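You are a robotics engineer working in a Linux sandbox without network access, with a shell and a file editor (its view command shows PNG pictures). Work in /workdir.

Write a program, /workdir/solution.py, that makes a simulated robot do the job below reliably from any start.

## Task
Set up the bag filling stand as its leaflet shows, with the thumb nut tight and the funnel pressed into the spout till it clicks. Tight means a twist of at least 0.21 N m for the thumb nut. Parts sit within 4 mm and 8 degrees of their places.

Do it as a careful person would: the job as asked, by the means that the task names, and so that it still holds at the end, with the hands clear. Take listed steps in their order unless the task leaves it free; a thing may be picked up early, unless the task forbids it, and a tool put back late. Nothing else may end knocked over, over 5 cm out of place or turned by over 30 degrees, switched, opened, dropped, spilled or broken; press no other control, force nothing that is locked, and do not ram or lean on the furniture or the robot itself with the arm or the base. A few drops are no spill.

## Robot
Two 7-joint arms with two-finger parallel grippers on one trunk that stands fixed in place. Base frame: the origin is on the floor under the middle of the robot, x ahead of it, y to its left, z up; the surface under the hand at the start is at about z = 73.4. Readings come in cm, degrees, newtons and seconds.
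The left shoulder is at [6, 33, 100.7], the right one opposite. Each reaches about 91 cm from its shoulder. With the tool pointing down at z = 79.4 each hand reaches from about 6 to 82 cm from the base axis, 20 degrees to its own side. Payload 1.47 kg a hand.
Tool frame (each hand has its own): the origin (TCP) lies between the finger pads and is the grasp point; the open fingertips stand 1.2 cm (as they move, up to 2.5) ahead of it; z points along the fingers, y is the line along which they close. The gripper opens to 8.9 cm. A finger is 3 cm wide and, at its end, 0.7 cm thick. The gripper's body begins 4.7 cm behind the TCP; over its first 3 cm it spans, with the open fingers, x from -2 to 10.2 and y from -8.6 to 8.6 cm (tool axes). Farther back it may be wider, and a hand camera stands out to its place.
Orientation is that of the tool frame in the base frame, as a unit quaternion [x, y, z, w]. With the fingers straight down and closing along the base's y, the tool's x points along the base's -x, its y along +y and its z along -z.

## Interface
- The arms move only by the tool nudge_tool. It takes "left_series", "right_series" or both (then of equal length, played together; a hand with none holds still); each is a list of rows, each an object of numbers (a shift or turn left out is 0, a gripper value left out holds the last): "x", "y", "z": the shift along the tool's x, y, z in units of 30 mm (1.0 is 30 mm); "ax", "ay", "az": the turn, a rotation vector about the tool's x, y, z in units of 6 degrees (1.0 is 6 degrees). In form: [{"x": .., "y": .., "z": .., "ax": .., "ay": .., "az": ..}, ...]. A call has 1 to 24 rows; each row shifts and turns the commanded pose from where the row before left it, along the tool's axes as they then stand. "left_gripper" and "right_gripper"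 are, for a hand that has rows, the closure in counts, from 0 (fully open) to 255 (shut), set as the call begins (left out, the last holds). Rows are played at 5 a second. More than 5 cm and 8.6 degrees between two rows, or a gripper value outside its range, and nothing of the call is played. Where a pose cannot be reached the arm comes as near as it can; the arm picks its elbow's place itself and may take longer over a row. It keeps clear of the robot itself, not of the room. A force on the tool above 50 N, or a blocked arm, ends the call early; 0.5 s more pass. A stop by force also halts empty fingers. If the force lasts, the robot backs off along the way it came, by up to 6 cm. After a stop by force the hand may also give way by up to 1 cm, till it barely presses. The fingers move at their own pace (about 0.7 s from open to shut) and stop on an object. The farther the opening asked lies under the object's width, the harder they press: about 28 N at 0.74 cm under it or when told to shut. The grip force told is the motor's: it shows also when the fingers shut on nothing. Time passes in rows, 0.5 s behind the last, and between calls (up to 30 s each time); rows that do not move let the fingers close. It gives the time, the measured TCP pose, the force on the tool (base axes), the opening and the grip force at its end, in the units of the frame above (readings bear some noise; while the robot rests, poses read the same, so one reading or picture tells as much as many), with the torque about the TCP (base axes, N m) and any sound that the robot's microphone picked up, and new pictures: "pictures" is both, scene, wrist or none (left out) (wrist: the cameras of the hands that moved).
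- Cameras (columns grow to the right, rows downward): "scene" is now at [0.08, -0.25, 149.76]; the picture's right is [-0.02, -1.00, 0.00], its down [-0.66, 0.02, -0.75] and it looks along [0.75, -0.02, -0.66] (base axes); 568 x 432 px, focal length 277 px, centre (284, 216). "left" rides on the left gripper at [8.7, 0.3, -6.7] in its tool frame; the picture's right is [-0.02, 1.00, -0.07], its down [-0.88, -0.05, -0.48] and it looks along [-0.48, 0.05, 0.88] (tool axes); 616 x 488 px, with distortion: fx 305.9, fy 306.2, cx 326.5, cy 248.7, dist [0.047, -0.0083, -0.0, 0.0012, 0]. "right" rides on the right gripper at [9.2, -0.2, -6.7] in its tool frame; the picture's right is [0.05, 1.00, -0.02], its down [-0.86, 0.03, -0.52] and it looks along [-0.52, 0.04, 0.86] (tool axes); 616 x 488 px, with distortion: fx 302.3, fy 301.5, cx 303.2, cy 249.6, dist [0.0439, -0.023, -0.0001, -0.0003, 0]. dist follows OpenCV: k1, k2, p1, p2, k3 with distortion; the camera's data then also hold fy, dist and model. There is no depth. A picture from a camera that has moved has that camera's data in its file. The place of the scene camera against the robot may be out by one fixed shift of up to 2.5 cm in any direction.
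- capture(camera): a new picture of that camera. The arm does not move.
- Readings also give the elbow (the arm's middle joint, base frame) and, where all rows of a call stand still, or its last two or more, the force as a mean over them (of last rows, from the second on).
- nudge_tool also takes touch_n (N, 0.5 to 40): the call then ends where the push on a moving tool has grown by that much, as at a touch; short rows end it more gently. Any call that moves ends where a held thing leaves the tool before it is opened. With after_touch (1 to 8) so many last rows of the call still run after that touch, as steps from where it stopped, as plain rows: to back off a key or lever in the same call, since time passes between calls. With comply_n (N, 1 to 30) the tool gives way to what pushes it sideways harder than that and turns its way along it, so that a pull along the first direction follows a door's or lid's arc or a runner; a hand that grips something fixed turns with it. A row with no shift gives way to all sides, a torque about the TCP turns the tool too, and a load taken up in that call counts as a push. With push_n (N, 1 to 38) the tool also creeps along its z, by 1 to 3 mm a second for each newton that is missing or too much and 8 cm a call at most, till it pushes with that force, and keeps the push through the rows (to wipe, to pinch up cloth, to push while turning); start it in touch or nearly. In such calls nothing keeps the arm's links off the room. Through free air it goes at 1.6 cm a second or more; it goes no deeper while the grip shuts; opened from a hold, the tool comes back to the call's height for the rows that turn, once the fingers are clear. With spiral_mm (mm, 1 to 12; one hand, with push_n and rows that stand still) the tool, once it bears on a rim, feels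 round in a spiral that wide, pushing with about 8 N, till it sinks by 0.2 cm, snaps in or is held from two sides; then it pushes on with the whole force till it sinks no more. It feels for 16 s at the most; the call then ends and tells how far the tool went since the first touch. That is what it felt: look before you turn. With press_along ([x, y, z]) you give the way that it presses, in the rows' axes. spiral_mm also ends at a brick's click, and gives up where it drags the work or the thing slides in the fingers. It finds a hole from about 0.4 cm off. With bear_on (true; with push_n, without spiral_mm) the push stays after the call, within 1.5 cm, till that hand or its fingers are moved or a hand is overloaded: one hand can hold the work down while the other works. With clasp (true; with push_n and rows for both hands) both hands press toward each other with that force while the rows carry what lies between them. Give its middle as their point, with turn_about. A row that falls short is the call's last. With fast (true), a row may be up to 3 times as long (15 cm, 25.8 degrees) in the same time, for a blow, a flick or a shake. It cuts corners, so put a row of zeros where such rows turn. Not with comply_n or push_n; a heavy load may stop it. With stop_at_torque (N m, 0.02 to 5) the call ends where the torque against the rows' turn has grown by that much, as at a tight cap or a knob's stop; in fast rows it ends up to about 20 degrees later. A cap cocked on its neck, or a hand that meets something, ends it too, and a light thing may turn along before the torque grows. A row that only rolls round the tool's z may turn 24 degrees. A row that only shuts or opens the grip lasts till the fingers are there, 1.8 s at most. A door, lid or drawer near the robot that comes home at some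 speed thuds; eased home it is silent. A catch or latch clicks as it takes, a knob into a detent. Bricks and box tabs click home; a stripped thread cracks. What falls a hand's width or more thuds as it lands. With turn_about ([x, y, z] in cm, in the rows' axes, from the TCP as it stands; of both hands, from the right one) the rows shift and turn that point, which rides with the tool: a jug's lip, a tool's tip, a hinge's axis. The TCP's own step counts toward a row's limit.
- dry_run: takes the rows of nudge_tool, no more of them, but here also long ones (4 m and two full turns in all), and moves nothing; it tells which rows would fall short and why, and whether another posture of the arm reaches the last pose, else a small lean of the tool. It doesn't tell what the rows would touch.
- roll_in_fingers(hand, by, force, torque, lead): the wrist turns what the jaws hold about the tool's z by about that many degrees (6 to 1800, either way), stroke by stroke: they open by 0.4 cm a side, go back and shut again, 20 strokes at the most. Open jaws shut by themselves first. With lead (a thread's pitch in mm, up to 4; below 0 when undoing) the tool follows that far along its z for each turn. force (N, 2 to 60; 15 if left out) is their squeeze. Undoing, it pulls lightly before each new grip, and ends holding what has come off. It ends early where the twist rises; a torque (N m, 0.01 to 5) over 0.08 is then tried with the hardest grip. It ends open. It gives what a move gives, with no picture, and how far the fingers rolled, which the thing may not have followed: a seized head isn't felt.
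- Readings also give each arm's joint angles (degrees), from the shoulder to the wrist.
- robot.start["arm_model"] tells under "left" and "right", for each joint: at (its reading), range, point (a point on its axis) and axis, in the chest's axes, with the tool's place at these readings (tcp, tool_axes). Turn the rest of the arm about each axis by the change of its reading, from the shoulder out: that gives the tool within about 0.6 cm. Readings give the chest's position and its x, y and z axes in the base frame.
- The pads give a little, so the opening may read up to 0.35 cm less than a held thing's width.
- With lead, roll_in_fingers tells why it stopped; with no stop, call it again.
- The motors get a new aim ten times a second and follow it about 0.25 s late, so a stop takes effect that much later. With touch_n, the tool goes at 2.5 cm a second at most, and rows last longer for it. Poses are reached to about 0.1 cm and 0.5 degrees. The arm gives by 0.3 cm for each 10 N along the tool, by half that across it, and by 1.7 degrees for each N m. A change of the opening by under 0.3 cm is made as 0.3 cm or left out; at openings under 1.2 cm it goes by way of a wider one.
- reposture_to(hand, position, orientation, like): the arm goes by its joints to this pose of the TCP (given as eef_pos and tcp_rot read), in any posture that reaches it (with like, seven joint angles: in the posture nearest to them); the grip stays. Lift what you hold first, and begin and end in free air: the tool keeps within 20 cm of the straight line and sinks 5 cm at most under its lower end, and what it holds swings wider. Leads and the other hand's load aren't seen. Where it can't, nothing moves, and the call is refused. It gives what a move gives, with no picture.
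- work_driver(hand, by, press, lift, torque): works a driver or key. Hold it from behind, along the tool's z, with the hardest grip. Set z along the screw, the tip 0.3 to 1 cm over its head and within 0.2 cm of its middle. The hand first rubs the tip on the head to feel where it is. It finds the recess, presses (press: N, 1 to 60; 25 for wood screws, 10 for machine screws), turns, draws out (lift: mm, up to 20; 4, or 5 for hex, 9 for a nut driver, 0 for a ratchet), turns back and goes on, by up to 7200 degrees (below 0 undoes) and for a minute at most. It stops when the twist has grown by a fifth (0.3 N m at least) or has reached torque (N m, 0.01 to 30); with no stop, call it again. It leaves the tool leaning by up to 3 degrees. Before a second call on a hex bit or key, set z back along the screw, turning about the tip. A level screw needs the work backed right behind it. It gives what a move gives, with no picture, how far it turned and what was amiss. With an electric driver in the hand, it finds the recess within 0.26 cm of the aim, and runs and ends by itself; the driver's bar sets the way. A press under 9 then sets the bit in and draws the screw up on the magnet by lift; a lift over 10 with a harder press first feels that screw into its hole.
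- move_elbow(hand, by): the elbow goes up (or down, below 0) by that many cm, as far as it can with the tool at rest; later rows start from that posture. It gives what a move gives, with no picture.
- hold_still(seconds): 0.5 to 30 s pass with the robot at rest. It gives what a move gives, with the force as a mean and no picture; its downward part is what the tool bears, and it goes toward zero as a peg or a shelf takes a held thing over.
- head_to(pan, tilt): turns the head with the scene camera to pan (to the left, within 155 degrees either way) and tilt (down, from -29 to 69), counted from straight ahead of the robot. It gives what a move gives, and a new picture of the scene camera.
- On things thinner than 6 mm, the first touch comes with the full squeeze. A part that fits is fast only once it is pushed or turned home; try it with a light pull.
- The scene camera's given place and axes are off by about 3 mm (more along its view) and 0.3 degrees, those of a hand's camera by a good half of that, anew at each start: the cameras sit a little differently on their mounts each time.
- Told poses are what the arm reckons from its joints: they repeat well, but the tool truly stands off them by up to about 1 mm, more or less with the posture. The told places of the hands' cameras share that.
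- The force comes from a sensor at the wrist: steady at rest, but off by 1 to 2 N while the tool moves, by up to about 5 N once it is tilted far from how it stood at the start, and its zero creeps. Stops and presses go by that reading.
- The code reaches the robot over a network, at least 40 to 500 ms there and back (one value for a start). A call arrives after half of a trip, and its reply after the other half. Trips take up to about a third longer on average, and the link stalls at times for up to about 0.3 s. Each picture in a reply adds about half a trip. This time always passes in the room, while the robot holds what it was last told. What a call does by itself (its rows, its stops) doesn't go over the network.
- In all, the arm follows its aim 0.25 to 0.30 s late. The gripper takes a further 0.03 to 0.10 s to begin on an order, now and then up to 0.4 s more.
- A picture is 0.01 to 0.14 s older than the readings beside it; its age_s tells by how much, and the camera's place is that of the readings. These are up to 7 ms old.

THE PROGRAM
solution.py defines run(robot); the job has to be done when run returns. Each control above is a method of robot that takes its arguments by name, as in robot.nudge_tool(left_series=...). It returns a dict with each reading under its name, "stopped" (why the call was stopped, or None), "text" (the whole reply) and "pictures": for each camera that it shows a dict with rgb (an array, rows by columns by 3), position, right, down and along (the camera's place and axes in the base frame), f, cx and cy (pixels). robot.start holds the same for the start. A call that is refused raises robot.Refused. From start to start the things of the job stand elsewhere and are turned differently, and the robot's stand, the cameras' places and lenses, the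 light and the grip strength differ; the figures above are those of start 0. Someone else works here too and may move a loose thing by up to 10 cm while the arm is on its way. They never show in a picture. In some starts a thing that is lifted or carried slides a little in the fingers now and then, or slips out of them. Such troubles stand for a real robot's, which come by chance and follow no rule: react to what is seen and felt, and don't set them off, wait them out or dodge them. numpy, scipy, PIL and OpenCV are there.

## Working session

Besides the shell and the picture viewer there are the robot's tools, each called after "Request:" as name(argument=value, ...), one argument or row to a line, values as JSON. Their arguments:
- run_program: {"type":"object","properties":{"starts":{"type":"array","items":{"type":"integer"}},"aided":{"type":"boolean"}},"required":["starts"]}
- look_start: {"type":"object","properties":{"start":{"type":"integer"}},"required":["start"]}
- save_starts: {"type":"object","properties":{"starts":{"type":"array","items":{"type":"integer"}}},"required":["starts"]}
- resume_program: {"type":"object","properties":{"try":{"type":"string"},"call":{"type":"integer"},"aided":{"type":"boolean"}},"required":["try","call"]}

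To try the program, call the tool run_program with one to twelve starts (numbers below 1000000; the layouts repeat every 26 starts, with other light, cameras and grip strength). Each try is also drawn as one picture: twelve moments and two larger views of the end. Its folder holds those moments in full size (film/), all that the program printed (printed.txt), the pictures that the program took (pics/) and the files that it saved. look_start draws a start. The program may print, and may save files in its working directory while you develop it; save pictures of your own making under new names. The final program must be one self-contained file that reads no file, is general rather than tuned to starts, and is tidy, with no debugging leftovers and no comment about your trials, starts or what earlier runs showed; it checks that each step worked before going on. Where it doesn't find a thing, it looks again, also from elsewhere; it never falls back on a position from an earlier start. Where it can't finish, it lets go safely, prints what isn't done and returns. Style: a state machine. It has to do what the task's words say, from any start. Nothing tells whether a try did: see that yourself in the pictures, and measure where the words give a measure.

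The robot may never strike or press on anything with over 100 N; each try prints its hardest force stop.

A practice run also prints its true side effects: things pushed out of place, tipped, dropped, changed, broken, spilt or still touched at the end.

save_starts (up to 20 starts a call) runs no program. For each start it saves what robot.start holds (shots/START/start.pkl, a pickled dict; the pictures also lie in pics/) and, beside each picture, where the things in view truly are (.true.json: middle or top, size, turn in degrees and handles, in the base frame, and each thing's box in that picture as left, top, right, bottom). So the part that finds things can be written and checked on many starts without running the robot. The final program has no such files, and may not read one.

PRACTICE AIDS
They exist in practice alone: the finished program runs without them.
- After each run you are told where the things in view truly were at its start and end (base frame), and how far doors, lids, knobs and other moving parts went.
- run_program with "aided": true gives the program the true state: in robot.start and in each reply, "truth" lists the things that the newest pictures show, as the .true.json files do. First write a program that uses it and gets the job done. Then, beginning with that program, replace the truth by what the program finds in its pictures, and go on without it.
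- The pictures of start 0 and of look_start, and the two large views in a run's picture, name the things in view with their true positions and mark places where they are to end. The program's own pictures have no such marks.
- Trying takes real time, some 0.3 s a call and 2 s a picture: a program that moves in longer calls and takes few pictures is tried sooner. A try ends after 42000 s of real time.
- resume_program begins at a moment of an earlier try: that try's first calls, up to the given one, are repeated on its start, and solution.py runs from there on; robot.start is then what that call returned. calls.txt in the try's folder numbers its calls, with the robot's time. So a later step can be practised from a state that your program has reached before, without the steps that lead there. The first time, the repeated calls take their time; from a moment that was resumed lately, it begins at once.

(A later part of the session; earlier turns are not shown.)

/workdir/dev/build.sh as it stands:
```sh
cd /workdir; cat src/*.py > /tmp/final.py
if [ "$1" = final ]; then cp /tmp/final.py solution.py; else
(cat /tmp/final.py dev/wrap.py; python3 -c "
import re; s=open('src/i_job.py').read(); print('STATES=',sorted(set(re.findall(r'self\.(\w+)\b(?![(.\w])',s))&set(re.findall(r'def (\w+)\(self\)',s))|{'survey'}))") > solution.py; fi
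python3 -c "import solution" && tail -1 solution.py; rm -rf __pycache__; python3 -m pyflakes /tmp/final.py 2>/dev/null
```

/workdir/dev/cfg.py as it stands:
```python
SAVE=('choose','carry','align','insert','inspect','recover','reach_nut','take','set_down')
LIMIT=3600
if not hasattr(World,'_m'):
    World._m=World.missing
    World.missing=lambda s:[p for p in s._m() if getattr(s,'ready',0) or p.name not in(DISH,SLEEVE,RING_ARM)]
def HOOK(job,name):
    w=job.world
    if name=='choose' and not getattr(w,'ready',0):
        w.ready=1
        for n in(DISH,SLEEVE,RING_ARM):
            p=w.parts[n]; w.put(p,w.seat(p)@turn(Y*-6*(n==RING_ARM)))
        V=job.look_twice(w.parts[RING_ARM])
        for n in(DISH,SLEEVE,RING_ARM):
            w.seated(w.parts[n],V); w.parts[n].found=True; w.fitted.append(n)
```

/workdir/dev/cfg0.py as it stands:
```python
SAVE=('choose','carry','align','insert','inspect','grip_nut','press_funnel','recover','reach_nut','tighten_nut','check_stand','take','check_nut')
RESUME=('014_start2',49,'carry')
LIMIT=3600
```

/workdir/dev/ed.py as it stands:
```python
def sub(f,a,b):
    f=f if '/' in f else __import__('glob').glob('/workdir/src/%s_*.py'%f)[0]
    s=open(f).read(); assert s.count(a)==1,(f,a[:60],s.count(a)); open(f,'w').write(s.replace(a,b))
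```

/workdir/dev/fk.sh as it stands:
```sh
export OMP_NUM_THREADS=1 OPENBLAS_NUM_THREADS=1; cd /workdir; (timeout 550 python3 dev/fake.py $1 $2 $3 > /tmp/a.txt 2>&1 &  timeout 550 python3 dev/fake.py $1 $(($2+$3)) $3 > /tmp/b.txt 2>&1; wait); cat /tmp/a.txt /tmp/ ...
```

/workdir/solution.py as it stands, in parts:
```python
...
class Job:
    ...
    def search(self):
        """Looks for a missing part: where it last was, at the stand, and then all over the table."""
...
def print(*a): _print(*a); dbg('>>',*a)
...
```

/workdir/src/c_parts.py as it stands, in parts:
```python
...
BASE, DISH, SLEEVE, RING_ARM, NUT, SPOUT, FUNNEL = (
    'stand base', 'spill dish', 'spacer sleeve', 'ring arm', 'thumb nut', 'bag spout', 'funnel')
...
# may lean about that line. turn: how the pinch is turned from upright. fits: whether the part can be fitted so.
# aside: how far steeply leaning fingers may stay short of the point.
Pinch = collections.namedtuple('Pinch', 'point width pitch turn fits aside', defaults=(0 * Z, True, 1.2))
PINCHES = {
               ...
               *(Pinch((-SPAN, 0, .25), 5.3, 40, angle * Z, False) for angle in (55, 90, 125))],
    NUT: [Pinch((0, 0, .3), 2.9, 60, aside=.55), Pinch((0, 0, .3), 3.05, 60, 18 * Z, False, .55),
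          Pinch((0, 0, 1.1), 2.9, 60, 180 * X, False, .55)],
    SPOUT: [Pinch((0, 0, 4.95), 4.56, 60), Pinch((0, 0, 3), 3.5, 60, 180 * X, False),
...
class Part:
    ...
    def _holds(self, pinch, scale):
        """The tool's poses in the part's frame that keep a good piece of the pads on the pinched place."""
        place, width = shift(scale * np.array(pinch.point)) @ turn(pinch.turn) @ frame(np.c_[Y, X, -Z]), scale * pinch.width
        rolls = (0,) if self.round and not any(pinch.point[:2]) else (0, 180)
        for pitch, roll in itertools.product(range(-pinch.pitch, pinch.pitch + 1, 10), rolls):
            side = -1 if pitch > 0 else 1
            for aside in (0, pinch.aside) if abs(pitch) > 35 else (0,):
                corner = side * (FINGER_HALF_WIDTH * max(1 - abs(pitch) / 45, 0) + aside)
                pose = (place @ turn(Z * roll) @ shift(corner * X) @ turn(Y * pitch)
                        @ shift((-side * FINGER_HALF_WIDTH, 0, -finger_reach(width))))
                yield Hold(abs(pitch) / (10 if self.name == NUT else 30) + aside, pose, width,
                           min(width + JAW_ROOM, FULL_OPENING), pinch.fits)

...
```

```bash
cd /workdir && cat src/i_job.py
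```

```text
# ----------------------------------------------------------------------------
# The state machine
# ----------------------------------------------------------------------------

SURVEYS = ((57, 32, 10), (45, 42, 16), (66, 22, 4))
SURVEY_HEIGHT, WORK_RADIUS = 41, 42
SEARCH_SPOTS, SEARCH_HEIGHTS = tuple(itertools.product((42, 63), (-34, -12, 12, 34))), (32, 32, 41, 36)
HOVER, TOUCH, FIRM = 0.8, 4, 8
TIGHT_AIM, NUT_NEAR = 1.55 * 0.21, 0.3
HARDEST_PRESS = 44
MOST_STEPS, MOST_SETBACKS = 500, 8


class Job:
    """Sets up the stand. Each state does one step, checks it and returns the next state, or raises a Setback."""

    def __init__(self, robot):
        self.link, self.world = Link(robot), World()
        self.hands = [Hand(self.link, side) for side in ('left', 'right')]
        self.hand, self.part = self.hands[0], None
        self.plan = self.goal = self.stroke = self.stroke_start = None
        self.expected_gap = self.twist = 0.0
        self.surveyed = self.nut_tight = self.funnel_clicked = False
        self.setbacks, self.failed_takes, self.news = 0, [], set()

    def run(self, state):
        for _ in range(MOST_STEPS):
            try:
                state = state()
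            except Setback as setback:
                print(f'Setback: {setback}.')
                self.setbacks += 1
                state = self.recover
            if state is None or self.setbacks > MOST_SETBACKS:
                break
        self.finish()

    def achieved(self, news):
        """Tells of a finished step. One that is finished for the first time starts the count of setbacks anew."""
        print(news)
        if news not in self.news:
            self.setbacks, self.failed_takes = 0, []
        self.news.add(news)

    # ---- Moves that several states share

    def travel(self, hand, goal, opening=None):
        """Takes the hand, with what it holds, through free space to the goal; the other hand makes way first."""
        if hand is not self.hand:
            self.travel(self.hand, self.hand.parking)
            self.hand = hand
        space = self.world.space(hand.part)
        if not hand.part:
            hand.straighten(space)
        path = space.route(hand, goal, opening, 2, 15)
        if not path and goal is not hand.halt:
            self.travel(hand, hand.halt)
            hand.straighten(space)
        path = path or space.route(hand, goal, opening, 2, 0) or space.route(hand, goal, opening, 0.6, 0)
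        if not path and goal is hand.halt:
            path = space.route(hand, goal, opening, 3, None)
        if not path:
            raise Setback(f'the {hand.side} hand has no free way')
        hand.play(path, opening)
        if apart(hand.pose, goal) > 2:
            raise Setback(f'the {hand.side} hand was stopped on its way')
        hand.tare()

    def look_down(self, hand, spot, height):
        """Three views from high over a spot, far enough apart for stereo."""
        space, views = self.world.space(), []
        for offset in ((6, 0), (0, -6 * hand.outward), (0, 0)):
            for rise in range(0, 12, 2):
                eye = np.r_[np.add(spot[:2], offset), space.table + height + rise]
                pose = hand.within_reach(hand.camera_at(eye, 0, -33 * Y), 2)
                if space.gap(pose, hand.boxes(FULL_OPENING)) > 2.5:
                    break
            self.travel(hand, pose, FULL_OPENING)
            views.append(hand.look())
        return views

    def look_aslant(self, hand, part, distance, yaws):
        """A view of the part from about that distance, from the best of the given sides; none if all are blocked."""
        middle, screens = apply(part.pose, part.shape.middle), self.world.screens(part, part.pose)
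        poses = np.array([hand.looking_at(middle, distance + more, yaw, lean * Y)
                          for more in (0, 8) for yaw in yaws for lean in (0, -15, -30, -45)])
        costs = [8 * hidden(part.skin()[::20] - eye, screens - eye).mean() + np.linalg.norm(eye - middle) / 4
                 for eye in (poses @ hand.mount)[:, :3, 3]]
        index = self.world.space().best_pose(hand, poses, FULL_OPENING, extra=np.array(costs), least_gap=3)[1]
        if index is None:
            return []
        self.travel(hand, poses[index], FULL_OPENING)
        return [hand.look()]

    def look_twice(self, part):
        """A view from where the hand is and one from another side, with the stand's pose brought up to date."""
        yaws = yaw_and_lean(self.hand.pose)[0] + np.r_[-120:-59:20, 60:121:20]
        views = [self.hand.look()] + self.look_aslant(self.hand, part, 22, yaws)
        if not self.world.track_stand(views):
            raise Setback('the stand is not where it was')
        return views

    def grasp(self, pose, width):
        """Feels the way to a nearby pose and shuts the fingers on something of that width."""
        hand = self.hand
        if apart(hand.pose, pose) > 0.6:
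            hand.move(pose, 1.0, touch_n=TOUCH)
        if apart(hand.pose, pose) > 0.6:
            raise Setback(f'the fingers met something on their way to the {self.part.name}')
        hand.settle(pose)
        hand.tare()
        hand.set_opening(0)
        if abs(hand.opening - width) > 0.35:
            raise Setback(f'the fingers did not close on the {self.part.name}')

    def aim(self):
        """Looks at the held part and at the stand, and works out the tool pose that seats the one on the other."""
        world, hand, part = self.world, self.hand, self.part
        view = hand.look()
        if not world.track_held(view):
            raise Setback(f'the {part.name} is not in the fingers as it was')
        if not world.track_stand([view]):
            raise Setback('the stand is not where it was')
        self.goal = closest(world.seat(part) @ part.symmetries @ inv(hand.grip), self.goal)

    def short_of_goal(self):
        return self.hand.pose[2, 3] - self.goal[2, 3]

    # ---- States: finding things

    def survey(self):
        """Finds the table, the base and the parts from above, and sets the cameras true on them."""
        world, views, stations = self.world, [hand.look() for hand in self.hands], []
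        ahead, *asides = SURVEYS[self.setbacks % len(SURVEYS)]
        for hand in self.hands[::-1]:
            stations += [self.look_down(hand, (ahead, hand.outward * aside), SURVEY_HEIGHT) for aside in asides]
        views, key_views = views + sum(stations, []), [station[-1] for station in stations]
        if not world.locate_base(views, key_views if self.setbacks else key_views[1::2], (ahead, 0), WORK_RADIUS):
            raise Setback('the stand base is not in sight')
        world.calibrate(self.hands, views)
        middle = world.parts[BASE].place()
        for part in world.missing():
            world.locate(part, views, key_views, middle, WORK_RADIUS, CERTAIN)
        world.map_clutter(np.concatenate([stereo_points(view, others, world.table) for *others, view in stations]))
        for hand, side in itertools.product(self.hands, (-1, 1)):
            views += self.look_aslant(hand, world.parts[BASE], 23, side * np.arange(60, 121, 20))
        world.calibrate(self.hands, views)
        self.surveyed = True
        self.achieved('The stand base is found.')
        return self.choose

    def search(self):
        """Looks for a missing part: where it last was, at the stand, and then all over the table."""
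        world, part, base = self.world, self.world.missing()[0], self.world.parts[BASE]
        stand, last = base.place() - 6 * X, [] if part.pose is None else [part.place() - 5 * X]
        around = sorted((np.r_[spot, world.table] for spot in SEARCH_SPOTS), key=lambda spot: np.linalg.norm(spot - stand))
        free_hands = [hand for hand in self.hands if not hand.part]
        height = SEARCH_HEIGHTS[self.setbacks % len(SEARCH_HEIGHTS)]
        needed = CERTAIN if self.setbacks < 3 else RECOGNISED
        for count, spot in enumerate([*last, stand, *around]):
            hand = min(free_hands, key=lambda hand: np.linalg.norm(hand.arm.shoulder - spot))
            views = self.look_down(hand, (np.clip(spot[0], 42, 68), np.clip(spot[1], -45, 45)), height)
            for side in (-1, 1) if spot is stand else ():
                views += self.look_aslant(hand, base, 23, side * np.arange(40, 121, 20))
            if (world.locate(part, views, views[-2:], spot, height, needed)
                    or last and count < 2 and world.locate(part, views, views[-2:], spot + 5 * X, 15, needed, True)):
                return self.choose
        raise Setback(f'the {part.name} is not in sight')

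    def choose(self):
        """Picks the next step of the leaflet."""
        world = self.world
        waiting = [name for name in LEAFLET_ORDER if name not in world.fitted]
        if world.missing():
            return self.search
        if any(hand.part for hand in self.hands):
            return self.carry
        if NUT in world.fitted and not self.nut_tight:
            return self.reach_nut
        if not waiting:
            return self.check_stand if self.funnel_clicked else self.touch_funnel
        self.part = world.parts[waiting[0]]
        self.plan = plan_transfer(world, self.hands, self.part, self.failed_takes)
        return self.approach if self.plan.hand else self.drag

    # ---- States: bringing a part to its place

    def drag(self):
        """Slides a part that neither hand can take into the open, with the finger ends on its top."""
        try:
            hand, pose, way = plan_drag(self.world, self.hands, self.part)
            self.travel(hand, shift(3 * Z) @ pose, 0)
        finally:
            self.part.found = False
        hand.lower(3.6, TOUCH)
        hand.bear(TOUCH, [hand.pose] * 4 + between(hand.pose, shift(way) @ hand.pose, 0.35))
        hand.let_go()
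        self.part.pose = shift(way) @ self.part.pose
        raise Setback(f'the {self.part.name} had to be drawn into the open')

    def approach(self):
        """Comes down to the part in two stages, looking each time whether it still lies as planned."""
        world, part, (_, hand, hold, planned, _) = self.world, self.part, self.plan
        take = planned
        self.failed_takes.append(planned)
        for rise in (7, 0):
            self.travel(hand, hand.within_reach(shift(rise * Z) @ take @ shift(-BACK_OFF * Z)), hold.opening)
            view = hand.look()
            if not world.track(part, [view]):
                raise Setback(f'the {part.name} is not where it was')
            take = closest(part.pose @ part.symmetries @ hold.pose, take)
            if world.notice_moves(view, part) or apart(take, planned) > 1.5:
                return self.choose
        self.plan = self.plan._replace(take=take)
        return self.take

    def take(self):
        part, (_, hand, hold, take, target) = self.part, self.plan
        hand.settle(take @ shift(-BACK_OFF * Z), 0.2)
        self.grasp(take, hold.width)
        self.link.sounds.clear()
        hand.part, hand.grip = part, inv(hold.pose)
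        if hand.move(shift(3 * Z) @ hand.pose, 1.0, touch_n=FIRM)['stopped'] and hand.force[2] < -2:
            hand.let_go()
            return self.inspect
        return self.carry if target is None else self.set_down

    def carry(self):
        world, hand, part = self.world, self.plan.hand, self.part
        view = hand.look()
        world.track_held(view)
        world.notice_moves(view, part)
        poses = world.seat(part) @ part.symmetries @ inv(hand.grip)
        index = world.space(part).best_pose(hand, poses, hand.opening + RELEASE, part.entry + HOVER, least_gap=0)[1]
        if index is None:
            return self.put_back
        self.goal = poses[index]
        self.travel(hand, hand.within_reach(shift((part.entry + HOVER + 4) * Z) @ self.goal))
        return self.align

    def align(self):
        """Brings the held part straight over its seat by sight."""
        for _ in range(5):
            self.aim()
            hover = shift((self.part.entry + HOVER) * Z) @ self.goal
            there = apart(self.hand.pose, hover) < 0.3
            self.hand.settle(hover)
            if there:
                return self.insert
        raise Setback(f'the {self.part.name} does not keep still over its place')

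    def insert(self):
        """Lowers the part until it is home, feeling round for the way in where it bears on an edge."""
        hand, part = self.hand, self.part
        home = min(0.45 * part.entry, 0.63)
        hand.tare()
        for attempt in range(5):
            hand.lower(self.short_of_goal() + 0.4, FIRM if attempt else TOUCH)
            if self.short_of_goal() > home:
                self.aim()
            if self.short_of_goal() > home:
                feeling = {'spiral_mm': 3} if attempt else {}
                hand.bear(FIRM, [hand.pose] * 10, **feeling)
            if self.short_of_goal() <= home:
                hand.let_go()
                return self.inspect
            hand.relax()
        raise Setback(f'the {part.name} does not go home')

    def inspect(self):
        """Checks from two sides that the part sits in its place with the hand off it."""
        world, part = self.world, self.part
        if not world.seated(part, self.look_twice(part)):
            raise Setback(f'the {part.name} is not in its place')
        world.fitted.append(part.name)
        self.achieved(f'The {part.name} is in its place.')
        return self.choose

    def put_back(self):
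        """Chooses where on the table to put a part that cannot be fitted as it is held."""
        hand, part = self.plan.hand, self.part
        targets, costs = table_targets(self.world, part, 2)
        index = self.world.space(part).best_pose(hand, targets @ inv(hand.grip), hand.opening + RELEASE, 3, costs)[1]
        if index is None:
            raise Setback(f'there is no way to put the {part.name} down')
        self.plan = self.plan._replace(target=targets[index])
        return self.set_down

    def set_down(self):
        world, hand, part, target = self.world, self.plan.hand, self.part, self.plan.target
        self.travel(hand, shift(3 * Z) @ target @ inv(hand.grip))
        world.track_held(hand.look())
        hand.settle(shift(3 * Z) @ target @ inv(hand.grip), 0.2)
        hand.tare()
        hand.lower(3.6, TOUCH)
        hand.let_go()
        world.track(part, [hand.look()])
        return self.choose

    # ---- States: running the thumb nut down, stroke by stroke

    def reach_nut(self):
        self.part, self.stroke = self.world.parts[NUT], plan_stroke(self.world, self.hands)
        self.expected_gap = self.world.nut_gap()
        self.travel(self.stroke.hand, self.stroke.first @ shift(-BACK_OFF * Z), self.stroke.hold.opening)
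        return self.grip_nut

    def stroke_pose(self, angle, rise=0.0):
        """The tool's pose so many degrees into the stroke, going down with the thread."""
        return (shift((rise - THREAD_PITCH * angle / 360) * Z) @ turn(-angle * Z, self.part.place()) @ self.stroke_start)

    def stroke_angle(self):
        return (20 - turn_vector(self.hand.pose @ inv(self.stroke_start))[2]) % 360 - 20

    def nut_flats(self):
        """The tool's pose at the pair of the nut's flats that lies nearest to the stroke's start."""
        return closest(self.part.pose @ self.part.symmetries @ self.stroke.hold.pose, self.stroke.first)

    def grip_nut(self):
        world = self.world
        if not world.track_nut([self.hand.look()]) or world.nut_gap() > max(self.expected_gap, 0) + 0.35:
            world.fitted.remove(NUT)
            raise Setback('the thumb nut does not run down the stud')
        self.grasp(self.nut_flats(), self.stroke.hold.width)
        self.stroke_start = self.hand.pose
        return self.turn_nut

    def turn_nut(self):
        free = self.world.nut_gap() > NUT_NEAR
        angles = np.linspace(0, self.stroke.sweep, 2 + int(self.stroke.sweep / (16 if free else 5)))
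        reply = self.hand.play([self.stroke_pose(angle, -0.1) for angle in angles], stop_at_torque=0.15, fast=bool(free))
        return self.tighten_nut if reply['stopped'] else self.swing_back

    def tighten_nut(self):
        """Turns on in small steps, bearing down to keep the stand still, until the twist is well over the one asked."""
        hand, axis, twists = self.hand, self.part.place(), [0, 0]
        for _ in range(20):
            hand.play([shift(GIVE * (hand.force - FIRM * Z)) @ turn(-2.5 * Z, axis) @ hand.pose] * 3)
            twists.append(hand.torque_about(axis)[2])
            self.twist = np.mean(twists[-3:])
            if self.twist > TIGHT_AIM or self.stroke_angle() > self.stroke.sweep + 10:
                break
        if self.twist < TIGHT_AIM:
            hand.relax()
            return self.swing_back
        hand.let_go()
        return self.check_nut

    def swing_back(self):
        hand, nut, angle = self.hand, self.part, self.stroke_angle()
        nut.pose = self.stroke_pose(angle) @ inv(self.stroke_start) @ nut.pose
        self.expected_gap -= THREAD_PITCH * angle / 360
        start = -turn_vector(self.nut_flats() @ inv(self.stroke_start))[2]
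        hand.set_opening(self.stroke.hold.opening)
        way = [self.stroke_pose(back) for back in np.linspace(angle, start, 2 + int(abs(angle - start) / 20))]
        hand.play(way[1:-1] + [self.nut_flats()] * 2, fast=True)
        return self.grip_nut

    def check_nut(self):
        """Checks that the twist came from the nut bearing on the ring arm, which now stands level."""
        world, ring_arm = self.world, self.world.parts[RING_ARM]
        ring_arm.pose = world.seat(ring_arm)
        views = self.look_twice(ring_arm)
        if not (world.seated(ring_arm, views) and world.track_nut(views)) or world.nut_gap() > NUT_NEAR + 0.2:
            ring_arm.found = self.part.found = True
            raise Setback('the thumb nut binds without clamping the ring arm')
        self.nut_tight = True
        self.achieved(f'The thumb nut is tight at {self.twist:.2f} N m.')
        return self.choose

    # ---- States: the funnel's catch and the last look

    def touch_funnel(self):
        """Sets the finger ends into the funnel's throat."""
        hand, pose = plan_press(self.world, self.hands)
        self.travel(hand, shift(6 * Z) @ pose, PRESS_OPENING)
        hand.lower(7.2, TOUCH)
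        return self.press_funnel

    def press_funnel(self):
        """Presses a little harder each time, until the funnel clicks."""
        hand, pose = self.hand, self.hand.pose
        for _ in range(30):
            if not self.link.heard('snap', 'click') and hand.force[2] < HARDEST_PRESS and apart(hand.pose, pose) < 2:
                hand.play([shift(GIVE * hand.force * [1, 1, 0] - 0.2 * Z) @ hand.pose])
        self.funnel_clicked = self.link.heard('snap', 'click')
        hand.relax()
        hand.move(shift(6 * Z) @ hand.pose, 1.0)
        if not self.funnel_clicked:
            self.world.fitted.remove(FUNNEL)
            raise Setback('the funnel did not click')
        self.achieved('The funnel has clicked into the spout.')
        return self.choose

    def check_stand(self):
        """Checks that the parts which nothing clamps are still in their places."""
        world, parts = self.world, [self.world.parts[FUNNEL], self.world.parts[DISH]]
        views = [view for part, side in zip(parts, (-1, 1))
                 for view in self.look_aslant(self.hand, part, 28, side * np.arange(20, 121, 20))]
        if not world.track_stand(views):
            raise Setback('the stand is not where it was')
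        for part in parts:
            if world.in_sight(part, views) > 0.6 and not world.seated(part, views):
                world.fitted.remove(part.name)
                self.funnel_clicked &= part.name != FUNNEL
                raise Setback(f'the {part.name} is no longer in its place')
        return None

    # ---- Setbacks and the end

    def recover(self):
        """Frees the hand and chooses where to take up the work again."""
        hand, part = self.hand, self.hand.part
        if not self.surveyed:
            return self.survey
        if part and hand.holds_something():
            hand.relax()
            return self.choose if self.setbacks % 2 or self.world.missing() else self.put_back
        hand.let_go()
        if part and np.linalg.norm((part.place() - apply(self.world.seat(part), part.hub))[:2]) < 1:
            part.pose = closest(self.world.seat(part) @ part.symmetries, part.pose)
            return self.inspect
        if part:
            part.found = False
        return self.choose

    def finish(self):
        """Puts down whatever is still held, takes the hands clear and tells what is not done."""
        for hand in self.hands:
            with contextlib.suppress(Setback):
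                if hand.part:
                    self.put_back()()
            with contextlib.suppress(Setback):
                if hand.part:
                    hand.lower(hand.pose[2, 3] - self.world.table, TOUCH)
                    hand.let_go()
        with contextlib.suppress(Setback):
            if self.setbacks:
                self.hand.let_go()
            self.travel(self.hand, self.hand.parking)
        undone = [f'the {name} is not in its place' for name in LEAFLET_ORDER if name not in self.world.fitted]
        undone += ['the thumb nut is not tight'] * (not self.nut_tight)
        undone += ['the funnel has not clicked'] * (not self.funnel_clicked)
        print(f'Not done: {"; ".join(undone)}.' if undone else 'The bag filling stand is set up.')


def run(robot):
    job = Job(robot)
    job.run(job.survey)
```

```bash
cd /workdir && python3 - <<'E'
exec(open('dev/ed.py').read())
sub('c',"""# aside: how far steeply leaning fingers may stay short of the point.
Pinch = collections.namedtuple('Pinch', 'point width pitch turn fits aside', defaults=(0 * Z, True, 1.2))""",
"""# asides: how far steeply leaning fingers may stay short of the point.
Pinch = collections.namedtuple('Pinch', 'point width pitch turn fits asides', defaults=(0 * Z, True, (0, 1.2)))""")
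sub('c',"""    NUT: [Pinch((0, 0, .3), 2.9, 60, aside=.55), Pinch((0, 0, .3), 3.05, 60, 18 * Z, False, .55),
          Pinch((0, 0, 1.1), 2.9, 60, 180 * X, False, .55)],""",
"""    NUT: [Pinch((0, 0, .3), 2.9, 60, asides=(0, .55, 1.2)), Pinch((0, 0, .3), 3.05, 60, 18 * Z, False, (0, .55)),
          Pinch((0, 0, 1.1), 2.9, 60, 180 * X, False, (0, .55, 1.2))],""")
sub('c',"for aside in (0, pinch.aside) if abs(pitch) > 35 else (0,):","for aside in pinch.asides if abs(pitch) > 35 else (0,):")
E
cp dev/cfg.py dev/cfg_nut16.py; sh dev/build.sh; sh dev/fk.sh o3 0 12 . | head -40
```

```text
STATES= ['align', 'approach', 'carry', 'check_nut', 'check_stand', 'choose', 'drag', 'grip_nut', 'insert', 'inspect', 'press_funnel', 'put_back', 'reach_nut', 'recover', 'search', 'set_down', 'survey', 'swing_back', 'take', 'tighten_nut', 'touch_funnel', 'turn_nut']
o3 ok 20 of 24
0 ok   55/1s [ 59 -22] nut1:r12.2 [38 -9]
1 FAIL 90/16s [ 68 -20] nut2:-inf the thumb nut had to be drawn into the open. nut2:-inf the thumb nut had to be drawn into the open. nut2:-inf the thumb nut had to be drawn into the open. [ 60 -43]
2 ok   83/3s [59 14] nut2:l19.4S nut1:r9.6 [41 -3]
3 ok   77/2s [58 12] nut2:r19.1S nut1:r10.5 [41  7]
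4 ok   111/4s [62 22] nut1:l21.4S nut1:r16.7S nut0:l1.4 [75 24]
5 ok   71/2s [66  0] nut1:l18.2S nut0:r3.9 [79 22]
6 ok   73/2s [60 -7] nut2:l19.1S nut1:l10.4 [ 42 -10]
7 ok   58/1s [67 12] nut1:r15.3 [51  9]
8 ok   55/1s [ 68 -11] nut1:r12.2 !LIMIT approach right [-18  14  72 126 -61  44 -40] from [-40 -21   0 125   0  76 -40] slack 26.8 err 1.4 row 21/24 [50  8]
9 ok   87/2s [59  1] nut1:l18.9S nut1:r10.5 [71 27]
10 ok   67/2s [58 15] nut2:l19.0S nut0:l1.5 [65 33]
11 ok   72/2s [62  4] nut2:l19.3S nut1:l10.3 [46 21]
12 FAIL 54/21s [ 68 -15] nut2:-inf the right hand has no free way. nut2:-inf the right hand has no free way. nut2:-inf the right hand has no free way. [78 -7]
13 FAIL 88/6s [66 13] nut2:-inf the thumb nut had to be drawn into the open. nut2:-inf the thumb nut had to be drawn into the open. nut2:-inf the thumb nut had to be drawn into the open. [ 73 -10]
14 ok   83/3s [60  6] nut2:r18.9S !LIMIT approach right [  0  26  75 111  73 -19 -91] from [-40 -21   0 125   0  76 -40] slack 23.3 err 1.6 row 21/24 nut1:r10.5 [43 27]
15 ok   49/1s [66 -7] nut1:r12.1 [ 50 -16]
16 ok   80/9s [ 61 -20] nut1:r18.6S nut1:r12.9 !LIMIT inspect right [-13  -2  19 142 -20   0  22] from [ -28    0   32  130 -122   11  119] slack 30.0 err 4.2 row 2/10 [ 63 -49]
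17 ok   79/1s [57  1] nut2:r18.9S !LIMIT approach right [ 26  -7  27 153  52 -10 -25] from [-40 -21   0 125   0  76 -40] slack 39.4 err 1.5 row 15/23 nut0:l2.2 [50 22]
18 FAIL 90/20s [ 65 -11] nut1:-inf the thumb nut had to be drawn into the open. nut1:-inf the thumb nut had to be drawn into the open. nut1:-inf the thumb nut had to be drawn into the open. [ 68 -28]
19 ok   52/1s [ 68 -11] nut1:r12.2 [45  3]
20 ok   71/1s [ 61 -20] nut1:r18.2S nut0:r1.3 [65 -7]
21 ok   54/1s [63  9] nut1:r12.2 [45 22]
22 ok   72/2s [ 58 -22] nut2:l19.6S nut0:r1.7 [56 -3]
23 ok   71/3s [ 64 -18] nut1:r18.4S nut1:r12.6 [ 55 -27]
```

```bash
cd /workdir && sed -n 225,385p src/h_world.py
```

```text
        """Brings up to date how far down the stud the nut is and how it is turned, or marks it as missing."""
        self.track_stand(views)
        nut, post = self.parts[NUT], self.parts[BASE].pose[:3, 3]
        upright = shift((post - nut.place()) * [1, 1, 0]) @ nut.nearest_rest(nut.pose)[1]
        score, nut.pose = self.fit(nut, upright, views, (.03, .03, .2, 0, 0, 8))
        nut.found = score > 0.8 * RECOGNISED
        return nut.found

    def nut_gap(self):
        return self.parts[NUT].place()[2] - self.table - self.scale * (ARM_TOP + NUT_HEIGHT / 2)

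    def calibrate(self, hands, views):
        """Adjusts the cameras' mounts, the table's height, the parts' size and their places all together."""
        parts = self.others()

        def unpack(change):
            sized = np.diag([1 + change[0]] * 3 + [1])
            mounts = {hand: twist(change[2 + 6 * i:8 + 6 * i]) for i, hand in enumerate(hands)}
            poses = [twist((x, y, change[1], 0, 0, yaw), part.place()) @ part.grounded(part.pose, self.table)
                     for part, (x, y, yaw) in zip(parts, change[14:].reshape(-1, 3))]
            return sized, mounts, poses

        def place(change):
            sized, mounts, poses = unpack(change)
            to_cameras = inv(np.array([view.told @ mounts[view.hand] for view in views]))
            return np.concatenate([to_cameras @ pose @ sized for pose in poses])

        change = adjust([(view, part.shape, self.screens(part, part.pose)) for part in parts for view in views], place,
                        [.03, 1] + [.2, .2, .3, .3, .3, .3] * 2 + [.4, .4, 2] * len(parts), (5, 3, 2, 1.5, 1, .8))
        _, mounts, poses = unpack(change)
        self.scale, self.table = self.scale * (1 + change[0]), self.table + change[1]
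        self.parts = {name: Part(name, self.scale) for name in PIECES}
        for hand in hands:
            hand.correction = mounts[hand]
        for part, pose in zip(parts, poses):
            self.put(self.parts[part.name], pose)

    def map_clutter(self, points):
        """Keeps the stereo points that belong to no part, as columns that reach down to the table."""
        points = thinned(points[points[:, 2] > self.table + 1], 0.6)
        for part in self.others():
            points = points[clear_of(part, points)]
        points = points[cKDTree(points).query_ball_point(points, 2.0, return_length=True) >= 7]
        columns = np.concatenate([points - drop * Z for drop in range(30)])
        self.clutter = np.r_[thinned(columns[columns[:, 2] > self.table], 0.7), leaning_panels(points, self.table)]


# ----------------------------------------------------------------------------
# Choosing the hand and the hold
# ----------------------------------------------------------------------------

PRESS_OPENING, PRESS_HEIGHT = 1.0, 3.3
AWKWARD, DRAG, NEAREST_SPOT = 9.0, 6, 38

Plan = collections.namedtuple('Plan', 'cost hand hold take target')
Stroke = collections.namedtuple('Stroke', 'hand hold first sweep')


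def free_spot(world, part):
    """A roomy spot on the table before the stand that both hands reach."""
    base, things = world.parts[BASE].place(), cKDTree(world.space(part).points[:, :2])
    spots = base[:2] + np.array(list(itertools.product(range(-24, 1, 2), range(-26, 27, 2))))
    spots = spots[spots[:, 0] > NEAREST_SPOT]
    costs = np.maximum(0, 13 - things.query(spots)[0]) + np.linalg.norm(spots - (46, 0.5 * base[1]), axis=1) / 6
    return np.r_[spots[costs.argmin()], world.table]


def table_targets(world, part, ways):
    """Poses in which the part may be put down, upright or in a second way halfway, and what each leaves to do."""
    spot, targets, costs = shift(free_spot(world, part)) @ turn(Z * heading(world.seat(part)[:3, 0])), [], []
    for index, rest in enumerate([part.rests[0], shift(0.6 * Z) @ part.halfway][:ways]):
        for yaw in range(-180, 180, 15) if index or not part.round else [0]:
            targets.extend(spot @ turn(Z * yaw) @ rest @ part.symmetries)
            costs += [AWKWARD * index + (0 if part.round else abs(yaw) / 60)] * len(part.symmetries)
    return np.array(targets), np.array(costs)


def plan_transfer(world, hands, part, failed_takes):
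    """How to take the part to its seat or, where that is awkward, first to a better place on the table."""
    space, seats = world.space(part), world.seat(part) @ part.symmetries

    @functools.cache
    def taking(hand, index):
        poses = part.pose @ part.symmetries @ part.holds[index].pose
        shunned = sum(2.0 * (apart(poses, failed) < 3) for failed in failed_takes)
        cost, best = space.best_pose(hand, poses, part.holds[index].opening, 3, shunned)
        return cost, poses[best]

    def best_plan(targets, extra, rise, limit):
        best = Plan(limit, None, None, None, None)
        for (index, hold), hand in itertools.product(enumerate(part.holds), hands):
            if hold.cost < best.cost and (hold.fits or targets is not seats):
                cost, take = taking(hand, index)
                if hold.cost + cost < best.cost:
                    more, target = space.best_pose(hand, targets @ hold.pose, hold.width + RELEASE, rise, extra)
                    if hold.cost + cost + more < best.cost:
                        best = Plan(hold.cost + cost + more, hand, hold, take, None if targets is seats else targets[target])
        return best

    plan = best_plan(seats, 0, part.entry + HOVER, np.inf)
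    rest = part.nearest_rest(part.pose)[0]
    well_placed = plan.hand and rest == 0 and np.linalg.norm((part.place() - free_spot(world, part))[:2]) < 4
    if plan.cost > AWKWARD and not well_placed:
        staged = best_plan(*table_targets(world, part, 2 if rest else 1), 3, plan.cost - 3)
        plan = staged if staged.hand else plan
    return plan


def plan_drag(world, hands, part):
    """The hand, the tool pose that sets shut fingers on the part's top, and the level way that leads into the open."""
    space, skin, middle, spot = world.space(part), part.skin(), part.place(), free_spot(world, part)
    top = skin[(skin[:, 2] - np.linalg.norm((skin - middle)[:, :2], axis=1)).argmax()]
    poses = np.array([tool_pose(top, yaw, lean) @ shift(-finger_reach(0) * Z)
                      for yaw in range(0, 360, 20) for lean in (0 * Y, -20 * Y, -40 * Y, 25 * X, -25 * X)])
    best, steps = (np.inf, None), range(DRAG + 1)
    for way in (turn(Z * angle)[:3, 0] for angle in range(0, 360, 20)):
        gaps = [space.tree.query(skin + 0.6 * Z + step * way)[0].min() for step in steps]
        cost = 2 * max(0, 6 - gaps[-1]) + np.linalg.norm(middle + DRAG * way - spot)
        if min(gaps) > min(0.5, gaps[0] - 0.1) and cost < best[0] and middle[0] + 2 * DRAG * way[0] > NEAREST_SPOT:
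            swept = Space(space.table, np.concatenate([space.points - step * way for step in steps[::2]]))
            for hand in hands:
                more, index = swept.best_pose(hand, poses, 0, 3)
                if cost + more < best[0]:
                    best = cost + more, (hand, poses[index], DRAG * way)
    if not best[1]:
        raise Setback(f'neither hand can take or shift the {part.name} as it lies')
    return best[1]


def plan_stroke(world, hands):
    """The hand, hold and starting pose with which the nut can be turned farthest in one go."""
    nut, options = world.parts[NUT], []
    space = world.space(nut)
    seat = shift((nut.place()[2] - apply(world.seat(nut), nut.hub)[2]) * Z) @ world.seat(nut)
    for hand, hold in itertools.product(hands, [hold for hold in nut.holds if hold.fits and hold.cost <= 3]):
        poses = np.array([seat @ turn(-Z * angle) @ hold.pose for angle in range(0, 360, 12)])
        boxes = hand.boxes(hold.opening)
        free = ((hand.arm.slack(poses) > 1.5) & (hand.arm.slack(poses @ shift(-BACK_OFF * Z)) > 0.7)
                & (abs(hand.arm.roll(poses)) < 140) & [space.gap(pose, boxes) > 0.1 for pose in poses])
        for first in range(len(poses)):
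            sweep = 12 * np.argmin(np.r_[np.roll(free, -first), False]) - 48
            options.append((sweep - 20 * hold.cost, Stroke(hand, hold, turn(-18 * Z, seat[:3, 3]) @ poses[first], sweep)))
    stroke = max(options, key=lambda option: option[0])[1]
    if stroke.sweep < 24:
        raise Setback('neither hand has room to turn the thumb nut')
    return stroke


def plan_press(world, hands):
    """The hand and tool pose that put the finger ends into the funnel's throat."""
    funnel = world.parts[FUNNEL]
    throat, space = apply(funnel.pose, world.scale * PRESS_HEIGHT * Z), world.space(funnel, world.parts[SPOUT])
    poses = np.array([tool_pose(throat, yaw) @ turn(pitch * Y) @ shift(-finger_reach(PRESS_OPENING) * Z)
                      for yaw in range(0, 360, 15) for pitch in range(-24, 25, 6)])
    _, index, hand = min(((*space.best_pose(hand, poses, PRESS_OPENING, 6), hand) for hand in hands),
                         key=lambda entry: entry[0])
    if index is None:
        raise Setback('neither hand reaches into the funnel')
    return hand, poses[index]
```

Request:
resume_program(
  try="032_start16",
  call=141,
  aided=true,
)

```text
start 16: the program ran to its end; ended at 851 s after 371 calls; force stops 0; side effects: none; picture: runs/034_start16/film.png
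truly, at the start (base frame, cm): spill dish middle [70.9, 9.5, 73.8], turned -177.0 degrees; spacer sleeve middle [59.5, -5.6, 78.9], turned -110.0 degrees; ring arm middle [78.8, -4.5, 73.3], turned 47.0 degrees; bag spout middle [47.7, -26.5, 75.7], turned -2.0 degrees; thumb nut middle [55.3, -13.0, 73.3], turned -52.0 degrees; filling funnel middle [56.1, -32.0, 76.3], turned -16.0 degrees; filling stand base middle [71.5, -17.8, 80.9], turned -61.0 degrees
truly, at the end (base frame, cm): spill dish middle [69.6, -18.6, 75.0], turned 135.0 degrees; spacer sleeve middle [76.5, -14.9, 80.1], turned -115.0 degrees; ring arm middle [72.6, -17.0, 87.2], turned -63.0 degrees; bag spout middle [69.6, -18.6, 86.3], turned -7.0 degrees; thumb nut middle [76.5, -15.0, 88.6], turned -125.0 degrees; filling funnel middle [69.6, -18.6, 91.8], turned -38.0 degrees; sealer press arm middle [52.5, -84.7, 98.3], turned to 100.0 degrees (shut 0.0, open 100.0); burnt bar middle [51.3, -52.1, 74.4], turned -116.0 degrees; bar rest middle [51.3, -52.1, 73.2], turned -116.0 degrees; new bar middle [59.1, -65.5, 79.5], turned -109.0 degrees; terminal nut middle [55.9, -74.9, 80.8], turned -109.0 degrees; terminal nut middle [62.4, -56.0, 80.8], turned -109.0 degrees; bag sealer middle [57.7, -68.8, 78.4], turned -109.0 degrees; scrap tray middle [38.4, -84.4, 73.7], turned -98.0 degrees
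truly, parts that move: sealer press arm turns from 0 (shut) to 100 (open) degrees: 100 at the start, 100 to 100 on the way, 100 at the end
The stand base is found.
The thumb nut is in its place.
The thumb nut is tight at 0.33 N m.
The bag spout is in its place.
The funnel is in its place.
The funnel has clicked into the spout.
The bag filling stand is set up.
```

```bash
cd /workdir && cp dev/cfg0.py dev/cfg.py && sh dev/build.sh final && cp solution.py dev/final_v2.py && wc solution.py && python3 - <<'E'
import ast,re
s=open('solution.py').read()
t=ast.parse(s)
names=set()
for n in ast.walk(t):
    if isinstance(n,(ast.FunctionDef,ast.ClassDef)): names.add(n.name)
for n in t.body:
    if isinstance(n,ast.Assign):
        for x in n.targets:
            for y in ast.walk(x):
                if isinstance(y,ast.Name): names.add(y.id)
for n in ast.walk(t):
    if isinstance(n,ast.Attribute) and isinstance(n.ctx,ast.Store): names.add(n.attr)
print('unused:',[n for n in names if len(re.findall(r'\b%s\b'%n,s))<2])
print('longest',max(len(l) for l in s.splitlines()))
print([l for l in s.splitlines() if re.search(r'open\(|truth|pickle|debug|dbg|sleep|trial|start \d|TODO',l)])
E
sed -n 1,40p solution.py
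```

```text
    job.run(job.survey)
"""Sets up the bag filling stand: dish, sleeve, ring arm, thumb nut (tight), spout and funnel (clicked in).

The parts are found by fitting their shapes to the edges in the hand cameras' pictures. The state machine
in class Job brings each part to its place, checks the result, and takes the work up again after a setback.
"""

import collections
import contextlib
import functools
import itertools

import cv2
import numpy as np
from scipy.spatial import cKDTree
from scipy.spatial.transform import Rotation

# ----------------------------------------------------------------------------
# Rigid motions: 4 x 4 matrices, lengths in cm, angles in degrees
# ----------------------------------------------------------------------------

X, Y, Z = np.eye(3)


def unit(v):
    v = np.asarray(v, float)
    return v / np.maximum(np.linalg.norm(v, axis=-1, keepdims=True), 1e-12)


def frame(rotation=np.eye(3), origin=(0, 0, 0)):
    pose = np.eye(4)
    pose[:3, :3], pose[:3, 3] = rotation, origin
    return pose


def shift(vector):
    return frame(origin=vector)


def turn(rotation_vector, about=(0, 0, 0)):
    rotation = Rotation.from_rotvec(np.array(rotation_vector, float), degrees=True).as_matrix()
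```

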